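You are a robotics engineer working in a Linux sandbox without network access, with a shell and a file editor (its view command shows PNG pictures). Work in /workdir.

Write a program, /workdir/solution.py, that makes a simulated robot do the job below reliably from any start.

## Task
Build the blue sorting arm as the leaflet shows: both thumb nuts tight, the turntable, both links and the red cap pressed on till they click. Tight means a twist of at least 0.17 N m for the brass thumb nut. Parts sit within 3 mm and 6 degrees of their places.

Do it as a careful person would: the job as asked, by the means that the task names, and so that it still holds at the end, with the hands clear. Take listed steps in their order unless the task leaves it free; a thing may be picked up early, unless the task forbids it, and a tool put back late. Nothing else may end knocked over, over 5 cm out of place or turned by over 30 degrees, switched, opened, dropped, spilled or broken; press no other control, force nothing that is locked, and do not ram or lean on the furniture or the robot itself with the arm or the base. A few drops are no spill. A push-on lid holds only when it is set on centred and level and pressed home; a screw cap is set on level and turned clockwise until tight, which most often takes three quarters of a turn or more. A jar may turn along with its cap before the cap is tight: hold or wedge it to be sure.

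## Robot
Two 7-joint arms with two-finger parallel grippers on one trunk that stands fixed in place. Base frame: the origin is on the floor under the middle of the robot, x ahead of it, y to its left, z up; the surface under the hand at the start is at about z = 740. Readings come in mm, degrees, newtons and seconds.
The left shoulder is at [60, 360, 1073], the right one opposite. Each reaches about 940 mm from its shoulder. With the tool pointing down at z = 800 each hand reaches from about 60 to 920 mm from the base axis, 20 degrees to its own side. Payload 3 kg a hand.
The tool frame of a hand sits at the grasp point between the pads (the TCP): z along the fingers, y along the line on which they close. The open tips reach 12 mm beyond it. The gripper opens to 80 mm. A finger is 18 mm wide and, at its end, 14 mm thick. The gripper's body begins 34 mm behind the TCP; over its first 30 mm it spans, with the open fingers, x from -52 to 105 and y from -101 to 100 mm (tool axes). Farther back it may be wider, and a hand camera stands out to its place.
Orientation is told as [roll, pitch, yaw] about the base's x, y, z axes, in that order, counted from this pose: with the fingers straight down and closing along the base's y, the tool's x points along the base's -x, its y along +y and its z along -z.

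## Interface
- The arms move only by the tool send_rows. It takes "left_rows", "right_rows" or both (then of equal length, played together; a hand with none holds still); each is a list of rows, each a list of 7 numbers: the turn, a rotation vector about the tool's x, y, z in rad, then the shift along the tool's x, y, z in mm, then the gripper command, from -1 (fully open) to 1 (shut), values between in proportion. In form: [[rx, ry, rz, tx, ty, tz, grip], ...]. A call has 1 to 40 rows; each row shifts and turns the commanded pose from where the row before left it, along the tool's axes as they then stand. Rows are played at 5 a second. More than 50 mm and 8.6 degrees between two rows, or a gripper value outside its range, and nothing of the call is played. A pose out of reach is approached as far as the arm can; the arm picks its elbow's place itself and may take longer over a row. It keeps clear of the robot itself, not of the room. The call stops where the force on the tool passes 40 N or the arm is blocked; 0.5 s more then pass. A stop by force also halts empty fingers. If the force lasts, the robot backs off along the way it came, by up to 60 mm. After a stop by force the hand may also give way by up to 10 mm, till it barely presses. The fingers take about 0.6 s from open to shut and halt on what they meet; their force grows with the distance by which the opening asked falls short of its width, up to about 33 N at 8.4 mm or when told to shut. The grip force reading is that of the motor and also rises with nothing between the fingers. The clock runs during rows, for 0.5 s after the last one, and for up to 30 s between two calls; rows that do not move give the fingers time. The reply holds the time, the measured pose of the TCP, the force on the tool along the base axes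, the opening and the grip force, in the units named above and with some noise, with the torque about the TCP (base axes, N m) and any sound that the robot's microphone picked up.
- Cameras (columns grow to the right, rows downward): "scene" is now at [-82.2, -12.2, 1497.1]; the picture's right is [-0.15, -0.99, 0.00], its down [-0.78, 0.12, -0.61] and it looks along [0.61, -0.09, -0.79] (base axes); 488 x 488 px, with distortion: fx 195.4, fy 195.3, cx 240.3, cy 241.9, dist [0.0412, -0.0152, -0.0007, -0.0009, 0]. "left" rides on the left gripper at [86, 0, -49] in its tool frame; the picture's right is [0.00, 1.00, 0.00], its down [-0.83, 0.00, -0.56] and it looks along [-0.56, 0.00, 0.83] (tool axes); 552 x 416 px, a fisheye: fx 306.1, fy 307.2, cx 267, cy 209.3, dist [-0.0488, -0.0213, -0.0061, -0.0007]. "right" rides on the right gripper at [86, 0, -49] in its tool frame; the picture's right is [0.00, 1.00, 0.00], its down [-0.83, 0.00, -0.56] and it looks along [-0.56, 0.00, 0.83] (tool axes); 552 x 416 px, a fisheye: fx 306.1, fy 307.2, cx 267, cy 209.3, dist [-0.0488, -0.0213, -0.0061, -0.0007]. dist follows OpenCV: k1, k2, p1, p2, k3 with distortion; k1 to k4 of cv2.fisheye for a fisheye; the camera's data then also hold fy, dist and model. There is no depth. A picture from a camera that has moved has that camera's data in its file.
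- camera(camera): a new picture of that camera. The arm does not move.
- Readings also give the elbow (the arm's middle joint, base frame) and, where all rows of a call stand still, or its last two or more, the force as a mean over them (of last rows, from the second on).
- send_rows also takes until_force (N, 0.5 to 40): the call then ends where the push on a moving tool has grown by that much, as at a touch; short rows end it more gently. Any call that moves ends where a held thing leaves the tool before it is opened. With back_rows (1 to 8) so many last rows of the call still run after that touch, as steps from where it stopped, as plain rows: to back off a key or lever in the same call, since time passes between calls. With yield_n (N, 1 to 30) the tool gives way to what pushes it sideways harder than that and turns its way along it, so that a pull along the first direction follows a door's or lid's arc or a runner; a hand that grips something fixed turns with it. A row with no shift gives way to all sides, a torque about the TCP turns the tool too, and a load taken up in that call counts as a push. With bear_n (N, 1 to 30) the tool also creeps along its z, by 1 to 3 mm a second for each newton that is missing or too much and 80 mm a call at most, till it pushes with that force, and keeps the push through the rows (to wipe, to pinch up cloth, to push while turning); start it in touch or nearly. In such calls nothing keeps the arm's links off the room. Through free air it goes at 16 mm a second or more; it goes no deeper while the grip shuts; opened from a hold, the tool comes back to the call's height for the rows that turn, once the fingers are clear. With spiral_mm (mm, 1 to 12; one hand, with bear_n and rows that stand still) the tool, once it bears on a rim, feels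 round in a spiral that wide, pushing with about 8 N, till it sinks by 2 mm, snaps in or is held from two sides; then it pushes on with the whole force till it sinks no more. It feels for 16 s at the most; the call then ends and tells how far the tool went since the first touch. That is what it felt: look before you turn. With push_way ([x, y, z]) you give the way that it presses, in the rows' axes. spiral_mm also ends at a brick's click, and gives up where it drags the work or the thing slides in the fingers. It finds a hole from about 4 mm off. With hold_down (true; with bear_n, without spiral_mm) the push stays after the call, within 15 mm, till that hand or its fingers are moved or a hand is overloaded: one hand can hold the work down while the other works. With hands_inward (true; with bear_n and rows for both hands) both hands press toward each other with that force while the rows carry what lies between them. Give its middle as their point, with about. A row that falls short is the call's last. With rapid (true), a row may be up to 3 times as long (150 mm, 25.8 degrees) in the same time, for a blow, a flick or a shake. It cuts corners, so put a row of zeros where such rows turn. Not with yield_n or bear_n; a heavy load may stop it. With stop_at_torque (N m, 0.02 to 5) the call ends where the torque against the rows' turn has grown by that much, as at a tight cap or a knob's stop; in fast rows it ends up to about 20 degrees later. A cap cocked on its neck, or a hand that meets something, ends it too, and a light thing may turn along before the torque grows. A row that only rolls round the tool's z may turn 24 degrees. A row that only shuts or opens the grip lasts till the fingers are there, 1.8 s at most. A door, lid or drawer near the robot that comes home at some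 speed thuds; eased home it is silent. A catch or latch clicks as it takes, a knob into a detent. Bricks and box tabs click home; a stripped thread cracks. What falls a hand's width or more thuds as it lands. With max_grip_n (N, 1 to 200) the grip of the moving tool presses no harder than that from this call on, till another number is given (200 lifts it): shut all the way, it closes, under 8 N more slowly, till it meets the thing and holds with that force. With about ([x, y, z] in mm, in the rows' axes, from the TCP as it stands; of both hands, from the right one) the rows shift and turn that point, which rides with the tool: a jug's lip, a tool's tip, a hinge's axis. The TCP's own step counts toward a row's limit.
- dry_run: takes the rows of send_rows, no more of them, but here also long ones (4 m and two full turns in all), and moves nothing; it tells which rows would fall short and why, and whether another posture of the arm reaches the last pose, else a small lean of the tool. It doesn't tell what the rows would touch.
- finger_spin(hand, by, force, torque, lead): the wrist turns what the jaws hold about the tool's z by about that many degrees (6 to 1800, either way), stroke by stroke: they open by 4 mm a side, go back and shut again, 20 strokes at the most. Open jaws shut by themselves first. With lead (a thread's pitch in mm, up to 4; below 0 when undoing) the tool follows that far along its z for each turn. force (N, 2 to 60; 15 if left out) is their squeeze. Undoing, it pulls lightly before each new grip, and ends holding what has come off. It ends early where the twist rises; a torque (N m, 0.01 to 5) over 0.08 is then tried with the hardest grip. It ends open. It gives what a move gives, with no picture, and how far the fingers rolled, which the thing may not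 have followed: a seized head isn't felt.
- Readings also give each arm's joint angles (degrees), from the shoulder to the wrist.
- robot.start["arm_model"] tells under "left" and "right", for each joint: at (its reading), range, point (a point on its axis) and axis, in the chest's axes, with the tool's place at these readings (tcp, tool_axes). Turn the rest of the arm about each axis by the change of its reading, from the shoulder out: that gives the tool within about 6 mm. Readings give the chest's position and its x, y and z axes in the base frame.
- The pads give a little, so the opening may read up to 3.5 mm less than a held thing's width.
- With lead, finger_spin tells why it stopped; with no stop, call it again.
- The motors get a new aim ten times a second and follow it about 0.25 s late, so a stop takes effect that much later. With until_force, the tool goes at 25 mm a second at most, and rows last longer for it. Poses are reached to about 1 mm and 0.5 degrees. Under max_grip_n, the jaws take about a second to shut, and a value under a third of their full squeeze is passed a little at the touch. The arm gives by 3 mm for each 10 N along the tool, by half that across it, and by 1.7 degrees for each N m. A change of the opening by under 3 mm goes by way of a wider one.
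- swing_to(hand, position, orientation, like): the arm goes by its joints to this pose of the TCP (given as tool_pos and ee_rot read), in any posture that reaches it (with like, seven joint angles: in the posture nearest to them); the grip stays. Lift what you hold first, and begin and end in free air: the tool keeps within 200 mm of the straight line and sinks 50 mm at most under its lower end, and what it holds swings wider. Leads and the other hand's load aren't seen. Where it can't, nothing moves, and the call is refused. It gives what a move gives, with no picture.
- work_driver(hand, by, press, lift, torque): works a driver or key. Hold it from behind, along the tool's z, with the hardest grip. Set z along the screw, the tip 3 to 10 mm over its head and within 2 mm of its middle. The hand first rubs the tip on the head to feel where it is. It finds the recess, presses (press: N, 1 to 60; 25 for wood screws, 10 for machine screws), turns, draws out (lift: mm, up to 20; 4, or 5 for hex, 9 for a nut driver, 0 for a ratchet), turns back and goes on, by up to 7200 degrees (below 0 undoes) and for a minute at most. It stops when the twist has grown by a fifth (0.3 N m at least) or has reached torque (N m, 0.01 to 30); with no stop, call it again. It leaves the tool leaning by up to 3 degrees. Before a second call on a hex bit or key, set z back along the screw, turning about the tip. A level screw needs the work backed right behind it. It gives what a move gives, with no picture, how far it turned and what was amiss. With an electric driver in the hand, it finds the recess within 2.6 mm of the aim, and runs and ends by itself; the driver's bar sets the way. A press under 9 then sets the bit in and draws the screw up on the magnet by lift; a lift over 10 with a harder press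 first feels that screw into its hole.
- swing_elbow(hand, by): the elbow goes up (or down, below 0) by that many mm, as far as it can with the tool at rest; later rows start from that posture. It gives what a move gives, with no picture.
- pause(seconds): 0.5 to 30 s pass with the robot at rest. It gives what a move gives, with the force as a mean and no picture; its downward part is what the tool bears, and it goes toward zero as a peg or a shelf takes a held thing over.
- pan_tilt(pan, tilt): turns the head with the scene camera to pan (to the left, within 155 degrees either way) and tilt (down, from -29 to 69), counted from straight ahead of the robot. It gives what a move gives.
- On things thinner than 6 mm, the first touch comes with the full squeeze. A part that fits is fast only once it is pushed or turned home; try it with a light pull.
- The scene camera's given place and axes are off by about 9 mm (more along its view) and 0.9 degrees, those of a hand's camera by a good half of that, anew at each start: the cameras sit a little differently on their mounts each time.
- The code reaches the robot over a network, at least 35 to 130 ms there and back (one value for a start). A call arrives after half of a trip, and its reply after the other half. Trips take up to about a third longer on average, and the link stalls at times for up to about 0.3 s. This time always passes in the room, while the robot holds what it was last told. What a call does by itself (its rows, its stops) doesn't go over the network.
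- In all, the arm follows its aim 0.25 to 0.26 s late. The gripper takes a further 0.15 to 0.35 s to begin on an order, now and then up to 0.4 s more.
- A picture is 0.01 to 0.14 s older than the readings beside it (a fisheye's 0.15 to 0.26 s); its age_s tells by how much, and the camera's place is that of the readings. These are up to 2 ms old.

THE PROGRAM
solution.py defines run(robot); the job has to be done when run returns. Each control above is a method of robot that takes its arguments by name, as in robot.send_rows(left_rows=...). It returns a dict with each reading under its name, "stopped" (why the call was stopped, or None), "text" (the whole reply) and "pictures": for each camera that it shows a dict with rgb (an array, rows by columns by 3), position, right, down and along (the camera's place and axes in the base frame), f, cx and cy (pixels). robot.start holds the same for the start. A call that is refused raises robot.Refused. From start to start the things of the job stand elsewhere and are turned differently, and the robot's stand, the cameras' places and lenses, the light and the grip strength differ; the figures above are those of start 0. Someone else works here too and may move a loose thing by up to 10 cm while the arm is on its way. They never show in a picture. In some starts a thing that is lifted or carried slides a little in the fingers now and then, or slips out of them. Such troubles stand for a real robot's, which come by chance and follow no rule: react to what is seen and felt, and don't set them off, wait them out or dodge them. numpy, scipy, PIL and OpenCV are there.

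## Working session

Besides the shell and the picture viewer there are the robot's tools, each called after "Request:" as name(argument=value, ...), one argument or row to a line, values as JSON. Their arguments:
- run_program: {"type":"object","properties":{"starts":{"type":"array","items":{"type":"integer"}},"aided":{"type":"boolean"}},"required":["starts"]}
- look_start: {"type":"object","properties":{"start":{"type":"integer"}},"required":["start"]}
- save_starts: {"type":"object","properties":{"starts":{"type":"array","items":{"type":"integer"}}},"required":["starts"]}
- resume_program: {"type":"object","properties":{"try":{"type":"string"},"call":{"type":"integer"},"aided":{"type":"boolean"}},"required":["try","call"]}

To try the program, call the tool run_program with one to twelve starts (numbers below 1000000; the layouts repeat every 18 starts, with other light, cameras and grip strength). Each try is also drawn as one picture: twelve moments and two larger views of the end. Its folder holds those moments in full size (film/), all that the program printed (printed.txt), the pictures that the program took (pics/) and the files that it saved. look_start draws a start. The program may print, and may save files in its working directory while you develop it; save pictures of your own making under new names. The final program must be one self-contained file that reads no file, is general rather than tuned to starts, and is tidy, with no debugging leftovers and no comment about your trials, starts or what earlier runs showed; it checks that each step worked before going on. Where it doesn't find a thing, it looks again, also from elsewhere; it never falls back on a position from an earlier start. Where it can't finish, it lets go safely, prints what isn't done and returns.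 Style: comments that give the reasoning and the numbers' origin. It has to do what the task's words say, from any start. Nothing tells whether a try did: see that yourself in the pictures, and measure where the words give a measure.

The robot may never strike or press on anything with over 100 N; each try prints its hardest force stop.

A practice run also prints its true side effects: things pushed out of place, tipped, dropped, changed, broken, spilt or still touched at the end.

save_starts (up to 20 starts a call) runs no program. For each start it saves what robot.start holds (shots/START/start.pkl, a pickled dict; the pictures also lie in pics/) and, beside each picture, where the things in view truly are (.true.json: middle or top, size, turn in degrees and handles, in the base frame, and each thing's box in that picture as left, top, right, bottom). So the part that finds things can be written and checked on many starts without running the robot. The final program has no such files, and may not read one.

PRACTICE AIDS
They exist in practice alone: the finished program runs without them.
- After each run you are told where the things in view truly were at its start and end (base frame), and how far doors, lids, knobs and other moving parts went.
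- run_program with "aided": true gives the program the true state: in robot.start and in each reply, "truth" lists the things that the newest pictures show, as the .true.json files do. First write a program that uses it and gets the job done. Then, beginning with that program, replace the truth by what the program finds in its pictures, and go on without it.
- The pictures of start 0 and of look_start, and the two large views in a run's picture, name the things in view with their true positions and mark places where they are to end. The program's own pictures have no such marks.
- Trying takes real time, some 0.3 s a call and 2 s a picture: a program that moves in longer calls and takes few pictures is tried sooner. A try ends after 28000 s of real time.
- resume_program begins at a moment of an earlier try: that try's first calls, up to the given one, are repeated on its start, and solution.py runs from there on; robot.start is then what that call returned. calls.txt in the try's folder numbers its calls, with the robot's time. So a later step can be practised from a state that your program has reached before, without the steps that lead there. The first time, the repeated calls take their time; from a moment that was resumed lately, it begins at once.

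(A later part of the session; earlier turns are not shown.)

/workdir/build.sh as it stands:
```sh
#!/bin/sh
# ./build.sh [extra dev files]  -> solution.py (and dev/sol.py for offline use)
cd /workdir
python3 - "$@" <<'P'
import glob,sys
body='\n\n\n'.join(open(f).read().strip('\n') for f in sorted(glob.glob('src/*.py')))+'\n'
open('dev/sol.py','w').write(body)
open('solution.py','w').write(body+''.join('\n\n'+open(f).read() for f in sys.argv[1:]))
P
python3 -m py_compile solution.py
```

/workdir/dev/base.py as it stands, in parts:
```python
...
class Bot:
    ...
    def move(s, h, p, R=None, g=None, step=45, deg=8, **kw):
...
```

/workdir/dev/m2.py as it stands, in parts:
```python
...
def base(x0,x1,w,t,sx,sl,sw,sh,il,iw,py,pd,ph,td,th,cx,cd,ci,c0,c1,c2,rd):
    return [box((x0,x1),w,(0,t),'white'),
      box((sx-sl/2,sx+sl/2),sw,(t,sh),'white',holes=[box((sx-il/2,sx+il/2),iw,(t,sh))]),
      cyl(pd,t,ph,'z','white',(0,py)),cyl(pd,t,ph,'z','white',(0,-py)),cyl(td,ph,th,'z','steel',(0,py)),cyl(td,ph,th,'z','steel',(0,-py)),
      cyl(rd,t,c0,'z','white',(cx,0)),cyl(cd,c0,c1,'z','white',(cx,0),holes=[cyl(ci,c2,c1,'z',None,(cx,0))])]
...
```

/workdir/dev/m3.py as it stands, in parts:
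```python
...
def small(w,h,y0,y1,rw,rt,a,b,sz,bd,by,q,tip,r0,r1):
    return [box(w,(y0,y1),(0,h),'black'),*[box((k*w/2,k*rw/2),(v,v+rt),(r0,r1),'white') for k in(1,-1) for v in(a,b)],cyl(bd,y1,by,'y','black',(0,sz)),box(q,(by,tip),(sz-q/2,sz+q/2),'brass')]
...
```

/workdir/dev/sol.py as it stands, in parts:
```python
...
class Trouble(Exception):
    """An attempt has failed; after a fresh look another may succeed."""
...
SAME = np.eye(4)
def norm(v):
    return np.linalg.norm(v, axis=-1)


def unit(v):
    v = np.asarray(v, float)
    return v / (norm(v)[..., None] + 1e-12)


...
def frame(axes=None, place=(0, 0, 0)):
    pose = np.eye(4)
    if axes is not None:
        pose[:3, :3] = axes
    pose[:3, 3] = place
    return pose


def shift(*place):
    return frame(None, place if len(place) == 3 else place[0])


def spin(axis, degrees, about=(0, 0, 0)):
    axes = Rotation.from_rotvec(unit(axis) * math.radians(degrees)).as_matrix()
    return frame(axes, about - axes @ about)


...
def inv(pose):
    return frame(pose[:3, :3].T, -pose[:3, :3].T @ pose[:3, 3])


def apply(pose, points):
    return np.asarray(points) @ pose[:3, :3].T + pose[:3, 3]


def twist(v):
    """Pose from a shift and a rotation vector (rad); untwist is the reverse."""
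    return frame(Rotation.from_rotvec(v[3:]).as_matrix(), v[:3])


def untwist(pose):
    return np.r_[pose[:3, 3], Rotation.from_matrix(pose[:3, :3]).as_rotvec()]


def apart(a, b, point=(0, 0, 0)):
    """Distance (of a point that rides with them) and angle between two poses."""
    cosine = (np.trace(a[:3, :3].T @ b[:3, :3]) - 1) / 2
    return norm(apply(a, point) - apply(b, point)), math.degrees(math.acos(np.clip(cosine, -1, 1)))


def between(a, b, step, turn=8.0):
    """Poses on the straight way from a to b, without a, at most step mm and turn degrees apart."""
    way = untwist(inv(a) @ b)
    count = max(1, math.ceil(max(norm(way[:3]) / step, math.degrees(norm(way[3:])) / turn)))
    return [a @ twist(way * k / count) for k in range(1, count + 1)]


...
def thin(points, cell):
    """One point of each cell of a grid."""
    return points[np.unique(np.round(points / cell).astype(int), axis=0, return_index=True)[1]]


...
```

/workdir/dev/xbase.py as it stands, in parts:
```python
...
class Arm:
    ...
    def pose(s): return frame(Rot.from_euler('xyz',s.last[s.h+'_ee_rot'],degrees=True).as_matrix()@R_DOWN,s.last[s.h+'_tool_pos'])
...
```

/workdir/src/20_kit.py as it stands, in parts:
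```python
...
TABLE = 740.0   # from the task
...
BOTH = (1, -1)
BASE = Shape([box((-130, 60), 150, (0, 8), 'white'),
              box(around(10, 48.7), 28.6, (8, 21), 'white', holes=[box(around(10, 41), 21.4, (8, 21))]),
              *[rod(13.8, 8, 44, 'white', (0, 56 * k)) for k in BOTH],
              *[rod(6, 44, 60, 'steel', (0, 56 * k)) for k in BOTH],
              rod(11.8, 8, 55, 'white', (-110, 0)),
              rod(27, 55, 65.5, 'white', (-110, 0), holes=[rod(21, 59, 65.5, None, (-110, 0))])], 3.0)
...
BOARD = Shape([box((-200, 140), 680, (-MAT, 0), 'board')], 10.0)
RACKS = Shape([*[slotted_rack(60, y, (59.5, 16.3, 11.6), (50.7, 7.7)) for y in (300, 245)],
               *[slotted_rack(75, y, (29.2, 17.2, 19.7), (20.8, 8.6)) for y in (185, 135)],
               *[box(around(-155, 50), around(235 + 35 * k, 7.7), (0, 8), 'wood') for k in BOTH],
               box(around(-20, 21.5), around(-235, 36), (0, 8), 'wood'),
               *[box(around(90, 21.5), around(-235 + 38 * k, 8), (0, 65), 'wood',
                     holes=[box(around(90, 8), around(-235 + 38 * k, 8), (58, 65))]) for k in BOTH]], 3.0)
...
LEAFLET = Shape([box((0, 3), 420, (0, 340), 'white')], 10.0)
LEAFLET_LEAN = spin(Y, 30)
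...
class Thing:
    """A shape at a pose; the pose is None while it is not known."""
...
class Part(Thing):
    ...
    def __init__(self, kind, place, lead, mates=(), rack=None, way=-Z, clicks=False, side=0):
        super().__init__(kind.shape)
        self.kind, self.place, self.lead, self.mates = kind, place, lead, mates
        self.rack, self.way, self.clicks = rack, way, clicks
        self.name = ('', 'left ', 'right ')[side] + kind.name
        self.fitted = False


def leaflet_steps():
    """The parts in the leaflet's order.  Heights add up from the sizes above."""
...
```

```bash
cd /workdir && cat > src/30_arm.py <<'E'
# --------------------------------------------------------------------------------------------
# The arms
# --------------------------------------------------------------------------------------------

POINTING_DOWN = frame(np.diag([-1.0, 1.0, -1.0]))   # the tool at roll, pitch and yaw zero
WIDEST = 80.0


class Chain:
    """The joints of one arm, to foresee what it can reach and where its links will be."""

    def __init__(self, model, chest):
        self.zero = np.radians(model['at'])
        low, high = np.radians(model['range']).T
        self.middle, self.span = (low + high) / 2, (high - low) / 2
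        self.axes = unit(np.array(model['axis']) @ chest[:3, :3].T)
        self.points = apply(chest, model['point'])
        self.tool = chest @ frame(np.array(model['tool_axes']).T, model['tcp'])
        self.cross = np.cross(np.eye(3), self.axes[:, None])
        self.shoulder = self.points[0]
        self.wrist = apply(inv(self.tool), self.points[6])

    def place(self, joints):
        """Axes and points of the joints, and the tool's pose, for many sets of joint angles."""
        a = (joints - self.zero)[..., None, None]
        turns = np.eye(3) + np.sin(a) * self.cross + (1 - np.cos(a)) * (self.cross @ self.cross)
        axes, points = np.zeros((2, len(joints), 7, 3))
        moved = np.tile(SAME, (len(joints), 1, 1))
        for j in range(7):
            axes[:, j] = moved[:, :3, :3] @ self.axes[j]
            points[:, j] = moved[:, :3, :3] @ self.points[j] + moved[:, :3, 3]
            moved[:, :3, :3] = moved[:, :3, :3] @ turns[:, j]
            moved[:, :3, 3] = points[:, j] - moved[:, :3, :3] @ self.points[j]
        return axes, points, moved @ self.tool

    def solve(self, poses, joints=None):
        """Joint angles for the poses, and how many degrees they keep from the limits (-1: no reach).

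        Damped least squares; the spare joint keeps the upper arm untwisted and the joints off their limits.
        """
        fresh = joints is None
        if fresh:
            joints = self.upright(poses)
        for _ in range(22 if fresh else 10):
            axes, points, tool = self.place(joints)
            turn = Rotation.from_matrix(poses[:, :3, :3] @ tool[:, :3, :3].transpose(0, 2, 1)).as_rotvec()
            miss = np.c_[(poses[:, :3, 3] - tool[:, :3, 3]) / 300, turn]
            rates = np.concatenate([np.cross(axes, tool[:, None, :3, 3] - points) / 300, axes], 2)
            wish = -0.25 * np.clip((joints - self.middle) / self.span, -1.05, 1.05) ** 9 * (np.arange(7) < 6)
            wish[:, 2] -= 0.1 * joints[:, 2]
            left = miss - (wish[:, None] @ rates)[:, 0]
            gram = rates.transpose(0, 2, 1) @ rates + 2e-4 * np.eye(6)
            step = wish + (rates @ np.linalg.solve(gram, left[..., None]))[..., 0]
            joints = joints + step * np.minimum(1, 0.4 / (abs(step).max(1, keepdims=True) + 1e-9))
        if fresh:
            joints = self.middle + (joints - self.middle + math.pi) % (2 * math.pi) - math.pi
        room = np.degrees(self.span - abs(joints - self.middle))
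        # The elbow is straight some 21 degrees before its limit; near there the arm loses its reach.
        room[:, 3] = np.minimum(room[:, 3], np.degrees(joints[:, 3] - self.middle[3] + self.span[3]) - 30)
        return joints, np.where(norm(miss) < 0.01, room.min(1), -1)

    def upright(self, poses):
        """First guesses: the posture of the start, swung toward the wrist and rolled like the tool."""
        def bearing(v):
            return np.arctan2(v[..., 1], v[..., 0])

        joints = np.tile(self.zero, (len(poses), 1))
        wrists = poses[:, :3, :3] @ self.wrist + poses[:, :3, 3]
        swing = bearing(wrists - self.shoulder) - bearing(self.tool[:3, 3] - self.shoulder)
        turn = poses[:, :3, :3] @ self.tool[:3, :3].T
        roll = np.arctan2(turn[:, 1, 0] - turn[:, 0, 1], turn[:, 0, 0] + turn[:, 1, 1])
        joints[:, 0] += swing * np.sign(self.axes[0, 2])
        joints[:, 6] += (roll - swing) * np.sign(self.axes[6, 2])
        return joints

    def balls(self, joints):
        """Centres of balls of radius LINK_RADIUS that cover the links from the gripper to the shoulder."""
        _, points, tool = self.place(joints)
        flange = tool[:, :3, 3] - 125 * tool[:, :3, 2]
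        stations = [flange, points[:, 6], points[:, 4], points[:, 3], points[:, 0]]
        return np.concatenate([np.linspace(a, b, n, endpoint=False, axis=1)
                               for a, b, n in zip(stations, stations[1:], (2, 2, 6, 4))], 1)


LINK_RADIUS = 62.0


@functools.lru_cache(maxsize=256)
def hand_boxes(inner, outer, sweep=0):
    """The gripper as boxes (middles, half sizes) in tool axes; y stands for both sides.

    The fingers cover all openings from inner to outer; sweep draws the hand out backward, to
    cover its way in.  Sizes are from the task, the fingers' bend from a picture.
    """
    a, b = inner / 2, outer / 2
    limits = np.array([[(-9, 9), (a, b + 14), (-11, 12)],
                       [(-9.5, 9.5), (a + 2, b + 22), (-22, -11)],
                       [(-10, 10), (a + 12, b + 27), (-34, -22)],
                       [(-32, 32), (-101, 101), (-100, -34)],
                       [(-52, 0), (-20, 20), (-92, -48)],
                       [(0, 105), (-17, 17), (-100, -34)]], float)
    limits[:, 2, 0] -= sweep
    return limits.mean(2), np.diff(limits)[..., 0] / 2


def hand_corners(boxes):
    corners = boxes[0][:, None] + boxes[1][:, None] * np.array(list(itertools.product(BOTH, repeat=3)))
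    return np.vstack([corners.reshape(-1, 3), corners[:3].reshape(-1, 3) * (1, -1, 1)])


def hand_gap(tools, boxes, points):
    """For each tool pose, how far the nearest of the points stays outside the hand."""
    gaps = np.full(len(tools), 99.0)
    if len(points):
        points = points.T.astype(np.float32)
        for i in range(0, len(tools), 32):
            back = tools[i:i + 32, :3, :3].transpose(0, 2, 1).astype(np.float32)
            local = back @ points - back @ tools[i:i + 32, :3, 3:].astype(np.float32)
            x, y, z = local[:, 0], abs(local[:, 1]), local[:, 2]
            for middle, half in zip(boxes[0].tolist(), boxes[1].tolist()):
                out = np.maximum(np.maximum(abs(x - middle[0]) - half[0], abs(y - middle[1]) - half[1]),
                                 abs(z - middle[2]) - half[2])
                gaps[i:i + 32] = np.minimum(gaps[i:i + 32], out.min(1))
    return gaps


class Arm:
    """One arm with its latest readings, its camera, and the part it holds."""

    def __init__(self, robot, side):
        start = robot.start
        self.robot, self.side = robot, side
        self.chain = Chain(start['arm_model'][side], frame(np.array(start['chest axes']).T, start['chest position']))
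        self.part = None     # the part in the fingers
        self.hold = None     # its pose in tool axes
        self.clicked = False
        self.read(start)
        self.aim = self.pose
        self.asked = self.opening
        self.camera = Camera(start['pictures'][side], self.pose)

    def read(self, reply):
        def value(name):
            return np.array(reply[f'{self.side}_{name}'], float)

        self.pose = frame(Rotation.from_euler('xyz', value('ee_rot'), degrees=True).as_matrix(),
                          value('tool_pos')) @ POINTING_DOWN
        self.joints = np.radians(value('joint angles'))
        self.force = value('mean force' if f'{self.side}_mean force' in reply else 'force')
        self.torque, self.opening = value('ft_torque'), float(value('opening'))
        self.stopped = reply.get('stopped') or ''
        self.clicked |= any(word in str(reply.get('heard')) for word in ('snap', 'click'))

    def rows(self, poses, start):
        grip = float(np.clip(1 - 2 * self.asked / WIDEST, -1, 1))
        steps = [untwist(inv(a) @ b).tolist() for a, b in zip([start, *poses], poses)]
        return [[*step[3:], *step[:3], grip] for step in steps]

    def send(self, poses=(), still=2, **options):
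        """Go through the poses, then stand still for some rows, since the arm follows late."""
        poses = [*poses] + [poses[-1] if len(poses) else self.aim] * still
        for i in range(0, len(poses), 40):
            batch = poses[i:i + 40]
            self.read(self.robot.send_rows(**{self.side + '_rows': self.rows(batch, self.aim)}, **options))
            # The joints stick and slip by about a millimetre round the commanded pose.  Taking
            # half of the miss into the aim removes a steady offset without chasing that scatter.
            miss = untwist(inv(batch[-1]) @ self.pose)
            astray = self.stopped or 'bear_n' in options or norm(miss[:3]) > 5 or norm(miss[3:]) > 0.05
            self.aim = self.pose if astray else batch[-1] @ twist(miss * (0.5 if i + 40 >= len(poses) else 0))
            if self.stopped:
                break
        if self.part and self.opening < 1.5:
            part, self.part = self.part, None
            raise Dropped(part, self.pose @ self.hold)

    def reaches(self, poses, start=None):
        """Ask the robot whether it can go through the poses."""
        poses = poses[:-1][::math.ceil(len(poses) / 36)] + poses[-1:]
        reply = self.robot.dry_run(**{self.side + '_rows': self.rows(poses, self.aim if start is None else start)})
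        return 'short by' not in reply['text']

    def glide(self, pose, step=8.0, **options):
        """A straight move.  The usual 8 mm a row is slow enough for the force stop to keep a bump light."""
        self.send(between(self.aim, pose, step), **options)

    def settle(self, pose, within=0.6, tries=4):
        """Repeat a short move till the scatter of the joints happens to be small."""
        for _ in range(tries):
            distance, turn = apart(self.pose, pose)
            if distance < within and turn < 0.6:
                break
            self.aim = self.pose @ twist(untwist(inv(self.pose) @ self.aim) * 0.4)
            self.glide(pose)

    def open(self, width):
        self.asked = min(width, WIDEST)
        self.send(still=1)


class Dropped(Trouble):
    """The part has left the fingers; it was last at the given pose."""

    def __init__(self, part, pose):
        super().__init__('it slipped out of the fingers')
        part.pose, part.last_seen = None, apply(pose, part.shape.middle)
E
sed -i "s/        self.fitted = False/        self.fitted, self.last_seen = False, None/" src/20_kit.py
cat > src/40_room.py <<'E'
# --------------------------------------------------------------------------------------------
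# What is known of the room, and ways through it
# --------------------------------------------------------------------------------------------

class Room:
    def __init__(self, arms):
        self.arms = arms
        self.base, self.board, self.racks, self.leaflet = (Thing(s) for s in (BASE, BOARD, RACKS, LEAFLET))
        self.parts = leaflet_steps()

    def other(self, arm):
        return self.arms[arm is self.arms[0]]

    def things(self, but=None):
        """All that stands at a known place."""
        held = [arm.part for arm in self.arms]
        return [t for t in (self.base, self.board, self.racks, self.leaflet, *self.parts)
                if t.pose is not None and t is not but and t not in held]

    def cloud(self, near, reach, but=None):
        """Surface points of the things, as far as they are within reach of any of the near points."""
        points = np.vstack([np.zeros((0, 3))] + [apply(t.pose, t.shape.cloud) for t in self.things(but)])
        return points[np.isfinite(cKDTree(near).query(points, distance_upper_bound=reach)[0])]

    def slab_gap(self, points):
        """How far points stay from the table, the board, the base's plate and the leaflet."""
        gap = points[..., 2] - TABLE
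        for thing in (self.board, self.base, self.leaflet):
            if thing.pose is not None:
                slab = thing.shape.bodies[0].corners
                local = apply(inv(thing.pose), points) - slab.mean(0)
                gap = np.minimum(gap, (abs(local) - np.ptp(slab, axis=0) / 2).max(-1))
        return gap

    def floor(self, point):
        """Height of the table, board or base's plate under a point."""
        heights = TABLE + np.arange(20, -1, -0.5)
        column = np.c_[np.tile(point[:2], (len(heights), 1)), heights]
        return heights[np.argmax(self.slab_gap(column) <= 0.25)]

    def corner_gap(self, tools, corners):
        return self.slab_gap(corners @ tools[..., :3, :3].swapaxes(-1, -2) + tools[..., None, :3, 3]).min(-1)

    def link_gap(self, arm, joints):
        """How far the links behind the gripper stay from the things and from the other arm."""
        balls = arm.chain.balls(joints)
        gap = self.slab_gap(balls) - LINK_RADIUS
        low = balls[..., 2] < TABLE + 260   # nothing but the leaflet is higher than 180
        if low.any():
            points = self.cloud(balls[low], 120)
            if len(points):
                gap[low] = np.minimum(gap[low], cKDTree(points).query(balls[low])[0] - LINK_RADIUS)
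        other = self.other(arm)
        mine, theirs = (np.concatenate([a.chain.balls(q), self.hand_balls(a, q)], 1)
                        for a, q in ((arm, joints), (other, other.joints[None])))
        return np.minimum(gap.min(1), norm(mine[:, :, None] - theirs[0]).min((1, 2)) - 2 * LINK_RADIUS - 15)

    @staticmethod
    def hand_balls(arm, joints):
        tools = arm.chain.place(joints)[2]
        local = np.array([(0, 55, -65), (0, -55, -65), (55, 0, -65), (0, 0, -35)])
        return local @ tools[:, :3, :3].swapaxes(1, 2) + tools[:, None, :3, 3]

    def gaps(self, arm, tools, joints, opening, load=None):
        """Clearance of the whole arm, and of its load (part, pose in tool axes), at each tool pose."""
        boxes = hand_boxes(0, round(opening))
        points = self.cloud(tools[:, :3, 3] - 30 * tools[:, :3, 2], 175, load and load[0])
        gap = np.minimum.reduce([hand_gap(tools, boxes, points), self.corner_gap(tools, hand_corners(boxes)),
                                 self.link_gap(arm, joints)])
        if load:
            local = apply(load[1], thin(load[0].shape.cloud, 5.0))
            gap = np.minimum(gap, self.corner_gap(tools, local))
            if len(points):
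                carried = local @ tools[:, :3, :3].swapaxes(1, 2) + tools[:, None, :3, 3]
                gap = np.minimum(gap, cKDTree(points).query(carried, distance_upper_bound=60)[0].min(1))
        return gap

    def routes(self, arm, start, end, opening, load=None):
        """Clear ways between two tool poses, as row poses: straight, then over ever higher arches."""
        ends, room = arm.chain.solve(np.array([start, end]))
        if room[1] <= 0:
            return
        top = max(start[2, 3], end[2, 3])
        for height in [None] + [top + lift for lift in (0, 30, 70, 120, 190) if top + lift < 1160 or not lift]:
            a, b = (p if height is None else shift(0, 0, height - p[2, 3]) @ p for p in (start, end))
            # Turning as the joints would, rather than the short way, keeps the wrist within its range.
            count = 2 + int(max(norm(b[:3, 3] - a[:3, 3]) / 11, np.degrees(abs(ends[1] - ends[0])).sum() / 5))
            guesses = np.linspace(*ends, count)
            across = arm.chain.place(guesses)[2]
            across[:, :3, 3] = np.linspace(a[:3, 3], b[:3, 3], count)
            up, down = between(start, a, 11), between(b, end, 11)
            tools = np.array([start, *up, *across[1:], *down])
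            guesses = np.vstack([[ends[0]] * (len(up) + 1), guesses[1:], [ends[1]] * len(down)])
            joints, spare = arm.chain.solve(tools, guesses)
            if spare[len(up) + 3:].min(initial=1) <= 0:
                continue
            gap = self.gaps(arm, tools, joints, opening, load)
            # 16 mm of room on the way; near its ends only as much as they have themselves.
            gone = np.cumsum(np.r_[0, norm(np.diff(tools[:, :3, 3], axis=0))])
            wanted = np.minimum(np.minimum(gap[0] - 1 + 0.1 * gone, gap[-1] - 1 + 0.1 * (gone[-1] - gone)), 16)
            if (gap >= wanted).all():
                yield self.paced(tools, gap)

    @staticmethod
    def paced(tools, gap):
        """Thin a dense way out to rows: long ones in the open, short ones near things."""
        kept = [0]
        for i in range(1, len(tools) - 1):
            distance, turn = apart(tools[kept[-1]], tools[i + 1])
            if distance > np.clip(gap[kept[-1]:i + 3].min(), 12, 46) or turn > 8.2:
                kept.append(i)
        return [tools[i] for i in kept[1:]] + [tools[-1]]

    def travel(self, arm, pose):
        """Take the hand to a pose by a clear way; False where there is none."""
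        load = arm.part and (arm.part, arm.hold)
        for way in itertools.islice(self.routes(arm, arm.aim, pose, max(arm.opening, arm.asked), load), 2):
            if arm.reaches(way):
                way = [p for a, b in zip([arm.aim, *way], way) for p in between(a, b, 48, 8.4)]
                arm.send(way)
                distance, turn = apart(arm.pose, pose)
                if arm.stopped or distance > 8 or turn > 4:
                    raise Trouble(f'the {arm.side} hand was stopped on its way ({arm.stopped or "out of reach"})')
                return True
        return False
E
cat > src/50_camera.py <<'E'
# --------------------------------------------------------------------------------------------
# The hand cameras
# --------------------------------------------------------------------------------------------

class Camera:
    """A fisheye on a gripper.  Its given place is some mm off, so the mount gets calibrated."""

    def __init__(self, picture, tool):
        axes = Rotation.from_matrix(np.array([picture[k] for k in ('right', 'down', 'along')]).T).as_matrix()
        self.given = self.mount = inv(tool) @ frame(axes, picture['position'])
        self.focal = np.array([picture['f'], picture['fy']])
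        self.centre = np.array([picture['cx'], picture['cy']])
        self.lens = np.r_[np.array(picture['dist'])[::-1], 1]
        self.size = np.array(picture['rgb'].shape[1::-1])
        # The lens is black beyond about 58 degrees from its axis.
        self.field = 0.93 * self.focal[0]

    def project(self, local):
        off = np.hypot(local[..., 0], local[..., 1]) + 1e-9
        theta = np.arctan2(off, local[..., 2])
        scale = np.where(theta < 1.3, theta * np.polyval(self.lens, theta ** 2), 3.0) / off
        return self.centre + self.focal * scale[..., None] * local[..., :2]

    def rays(self, pixels):
        flat = (pixels - self.centre) / self.focal
        theta = bent = norm(flat)
        for _ in range(8):
            theta = np.minimum(bent / np.polyval(self.lens, theta ** 2), 1.3)
        return np.concatenate([unit(flat) * np.sin(theta)[..., None], np.cos(theta)[..., None]], -1)

    def covers(self, pixels, margin=4):
        return (((pixels > margin) & (pixels < self.size - 1 - margin)).all(-1)
                & (norm(pixels - self.centre) < self.field - margin))
E
./build.sh && cd dev && python3 - <<'E'
import time,pickle
from sol import *
class R: start=pickle.load(open('../shots/1/start.pkl','rb'))
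arms=[Arm(R,s) for s in('left','right')]
def tool(p,yaw=0,pitch=0): return shift(p)@spin(Z,yaw)@spin(Y,pitch)@POINTING_DOWN
L,Rr=arms
print(L.chain.wrist,L.chain.shoulder,apart(L.chain.place(L.joints[None])[2][0],L.pose))
T=np.array([tool([430,330,1060],0,15),tool([600,330,1060],0,15),tool([450,60,1060],0,15),tool([720,-145,850]),tool([720,-95,850]),tool([680,-95,850]),tool([720,-145,850],0,-30),tool([620,-40,850],90,80),tool([620,-40,850],-90,-80),tool([620,-40,850],-90,60)])
t=time.time(); q,r=L.chain.solve(T); print(time.time()-t); print(np.c_[np.degrees(q),r].round(0))
q,r=Rr.chain.solve(np.array([tool([630.1,-94.4,787.4]),tool([600,-60,1060],0,15)])); print(np.c_[np.degrees(q),r].round(0))
room=Room(arms); B=shift(620,-95,749); room.base.pose=room.board.pose=room.racks.pose=B; room.leaflet.pose=shift(800,-95,740)@LEAFLET_LEAN
for p in room.parts: p.pose=B@p.place
t=time.time(); w=next(room.routes(L,tool([500,140,800],-200),tool([620,-200,850],60),50)); print(time.time()-t,len(w)); print(np.array(w)[::4,:3,3].round())
im=R.start['pictures']['left']['rgb'].astype(int).sum(2); v,u=np.mgrid[:416,:552]; rr=np.hypot(u-267,v-209.3)
print([(k,int(im[(rr>k)&(rr<k+4)].mean())) for k in range(260,330,6)])
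E
```

```text
[ 0.00000000e+00  1.42108547e-14 -1.00000000e+02] [  59.956  360.124 1072.9  ] (np.float64(0.47262648007454966), 0.07215212725215009)
0.0068323612213134766
[[   2.  -21.    2.  140.    2.   76.    3.   34.]
 [   1.    8.    2.  107.    1.   79.    3.   67.]
 [  32.   -2.    2.  120.    9.   74.   31.   54.]
 [  38.   77.   -0.   26.    0.   77.   37.   -1.]
 [  34.   69.    1.   41.   -1.   70.   35.    5.]
 [  35.   56.    2.   64.   -2.   60.   37.   28.]
 [  42.   59.   -4.   67.  -29.   34.   62.   31.]
 [  10.   46.   14.  103.   97.   62.   31.   53.]
 [  10.   46.   14.  103.   97.   62. -149.   53.]
 [  58.   84.  -36.   28.   -7.  114.  -54.   -1.]]
[[ 25.  38.   0. 108.  -0.  33.  25.  61.]
 [ 27.  21.  -0.  89.   7.  83.  25.  53.]]Traceback (most recent call last):
  File "<stdin>", line 13, in <module>
StopIteration
```

```bash
cd /workdir && ls -la . src dev && cat build.sh
```

```text
.:
total 96
drwxr-xr-x 10 agent agent  4096 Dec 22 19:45 .
drwxr-xr-x 22 root  root   4096 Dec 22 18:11 ..
drwxr-xr-x  2 agent agent  4096 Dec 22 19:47 __pycache__
-rwxr-xr-x  1 agent agent   390 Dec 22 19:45 build.sh
drwxr-xr-x  2 agent agent  4096 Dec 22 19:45 dev
drwxr-xr-x  2 agent agent  4096 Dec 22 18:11 pics
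drwxr-xr-x 23 agent agent  4096 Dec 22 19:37 runs
drwxr-xr-x 20 agent agent  4096 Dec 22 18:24 shots
-rw-r--r--  1 agent agent 40858 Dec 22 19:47 solution.py
drwxr-xr-x  2 agent agent  4096 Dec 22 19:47 src
drwxr-xr-x  3 agent agent  4096 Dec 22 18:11 start0
-rw-r--r--  1 agent agent   851 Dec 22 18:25 tab.py
drwxr-xr-x  2 agent agent  4096 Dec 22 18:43 v

dev:
total 128
drwxr-xr-x  2 agent agent  4096 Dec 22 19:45 .
drwxr-xr-x 10 agent agent  4096 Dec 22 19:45 ..
-rw-r--r--  1 agent agent  1863 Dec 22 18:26 base.py
-rw-r--r--  1 agent agent  2634 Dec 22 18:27 cam.py
-rw-r--r--  1 agent agent  6829 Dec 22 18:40 geo.py
-rw-r--r--  1 agent agent   911 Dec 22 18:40 m1.pkl
-rw-r--r--  1 agent agent  1048 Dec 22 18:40 m1.py
-rw-r--r--  1 agent agent  2487 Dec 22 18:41 m2.pkl
-rw-r--r--  1 agent agent  3244 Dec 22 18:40 m2.py
-rw-r--r--  1 agent agent  4191 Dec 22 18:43 m3.py
-rw-r--r--  1 agent agent  6383 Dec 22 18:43 off.py
-rw-r--r--  1 agent agent   469 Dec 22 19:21 put.py
-rw-r--r--  1 agent agent   638 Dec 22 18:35 sheet.py
-rw-r--r--  1 agent agent 40858 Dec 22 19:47 sol.py
-rw-r--r--  1 agent agent  1660 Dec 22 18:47 t1.py
-rw-r--r--  1 agent agent  1521 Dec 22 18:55 t2.py
-rw-r--r--  1 agent agent  1739 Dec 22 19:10 t3.py
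-rw-r--r--  1 agent agent  1294 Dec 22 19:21 t4.py
-rw-r--r--  1 agent agent   826 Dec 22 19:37 t5.py
-rw-r--r--  1 agent agent  3171 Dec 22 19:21 xbase.py

src:
total 56
drwxr-xr-x  2 agent agent  4096 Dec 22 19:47 .
drwxr-xr-x 10 agent agent  4096 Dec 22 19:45 ..
-rw-r--r--  1 agent agent 10751 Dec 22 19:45 10_geometry.py
-rw-r--r--  1 agent agent 11119 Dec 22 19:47 20_kit.py
-rw-r--r--  1 agent agent 10370 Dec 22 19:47 30_arm.py
-rw-r--r--  1 agent agent  6890 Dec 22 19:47 40_room.py
-rw-r--r--  1 agent agent  1720 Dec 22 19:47 50_camera.py
#!/bin/sh
# ./build.sh [extra dev files]  -> solution.py (and dev/sol.py for offline use)
cd /workdir
python3 - "$@" <<'P'
import glob,sys
body='\n\n\n'.join(open(f).read().strip('\n') for f in sorted(glob.glob('src/*.py')))+'\n'
open('dev/sol.py','w').write(body)
open('solution.py','w').write(body+''.join('\n\n'+open(f).read() for f in sys.argv[1:]))
P
python3 -m py_compile solution.py
```

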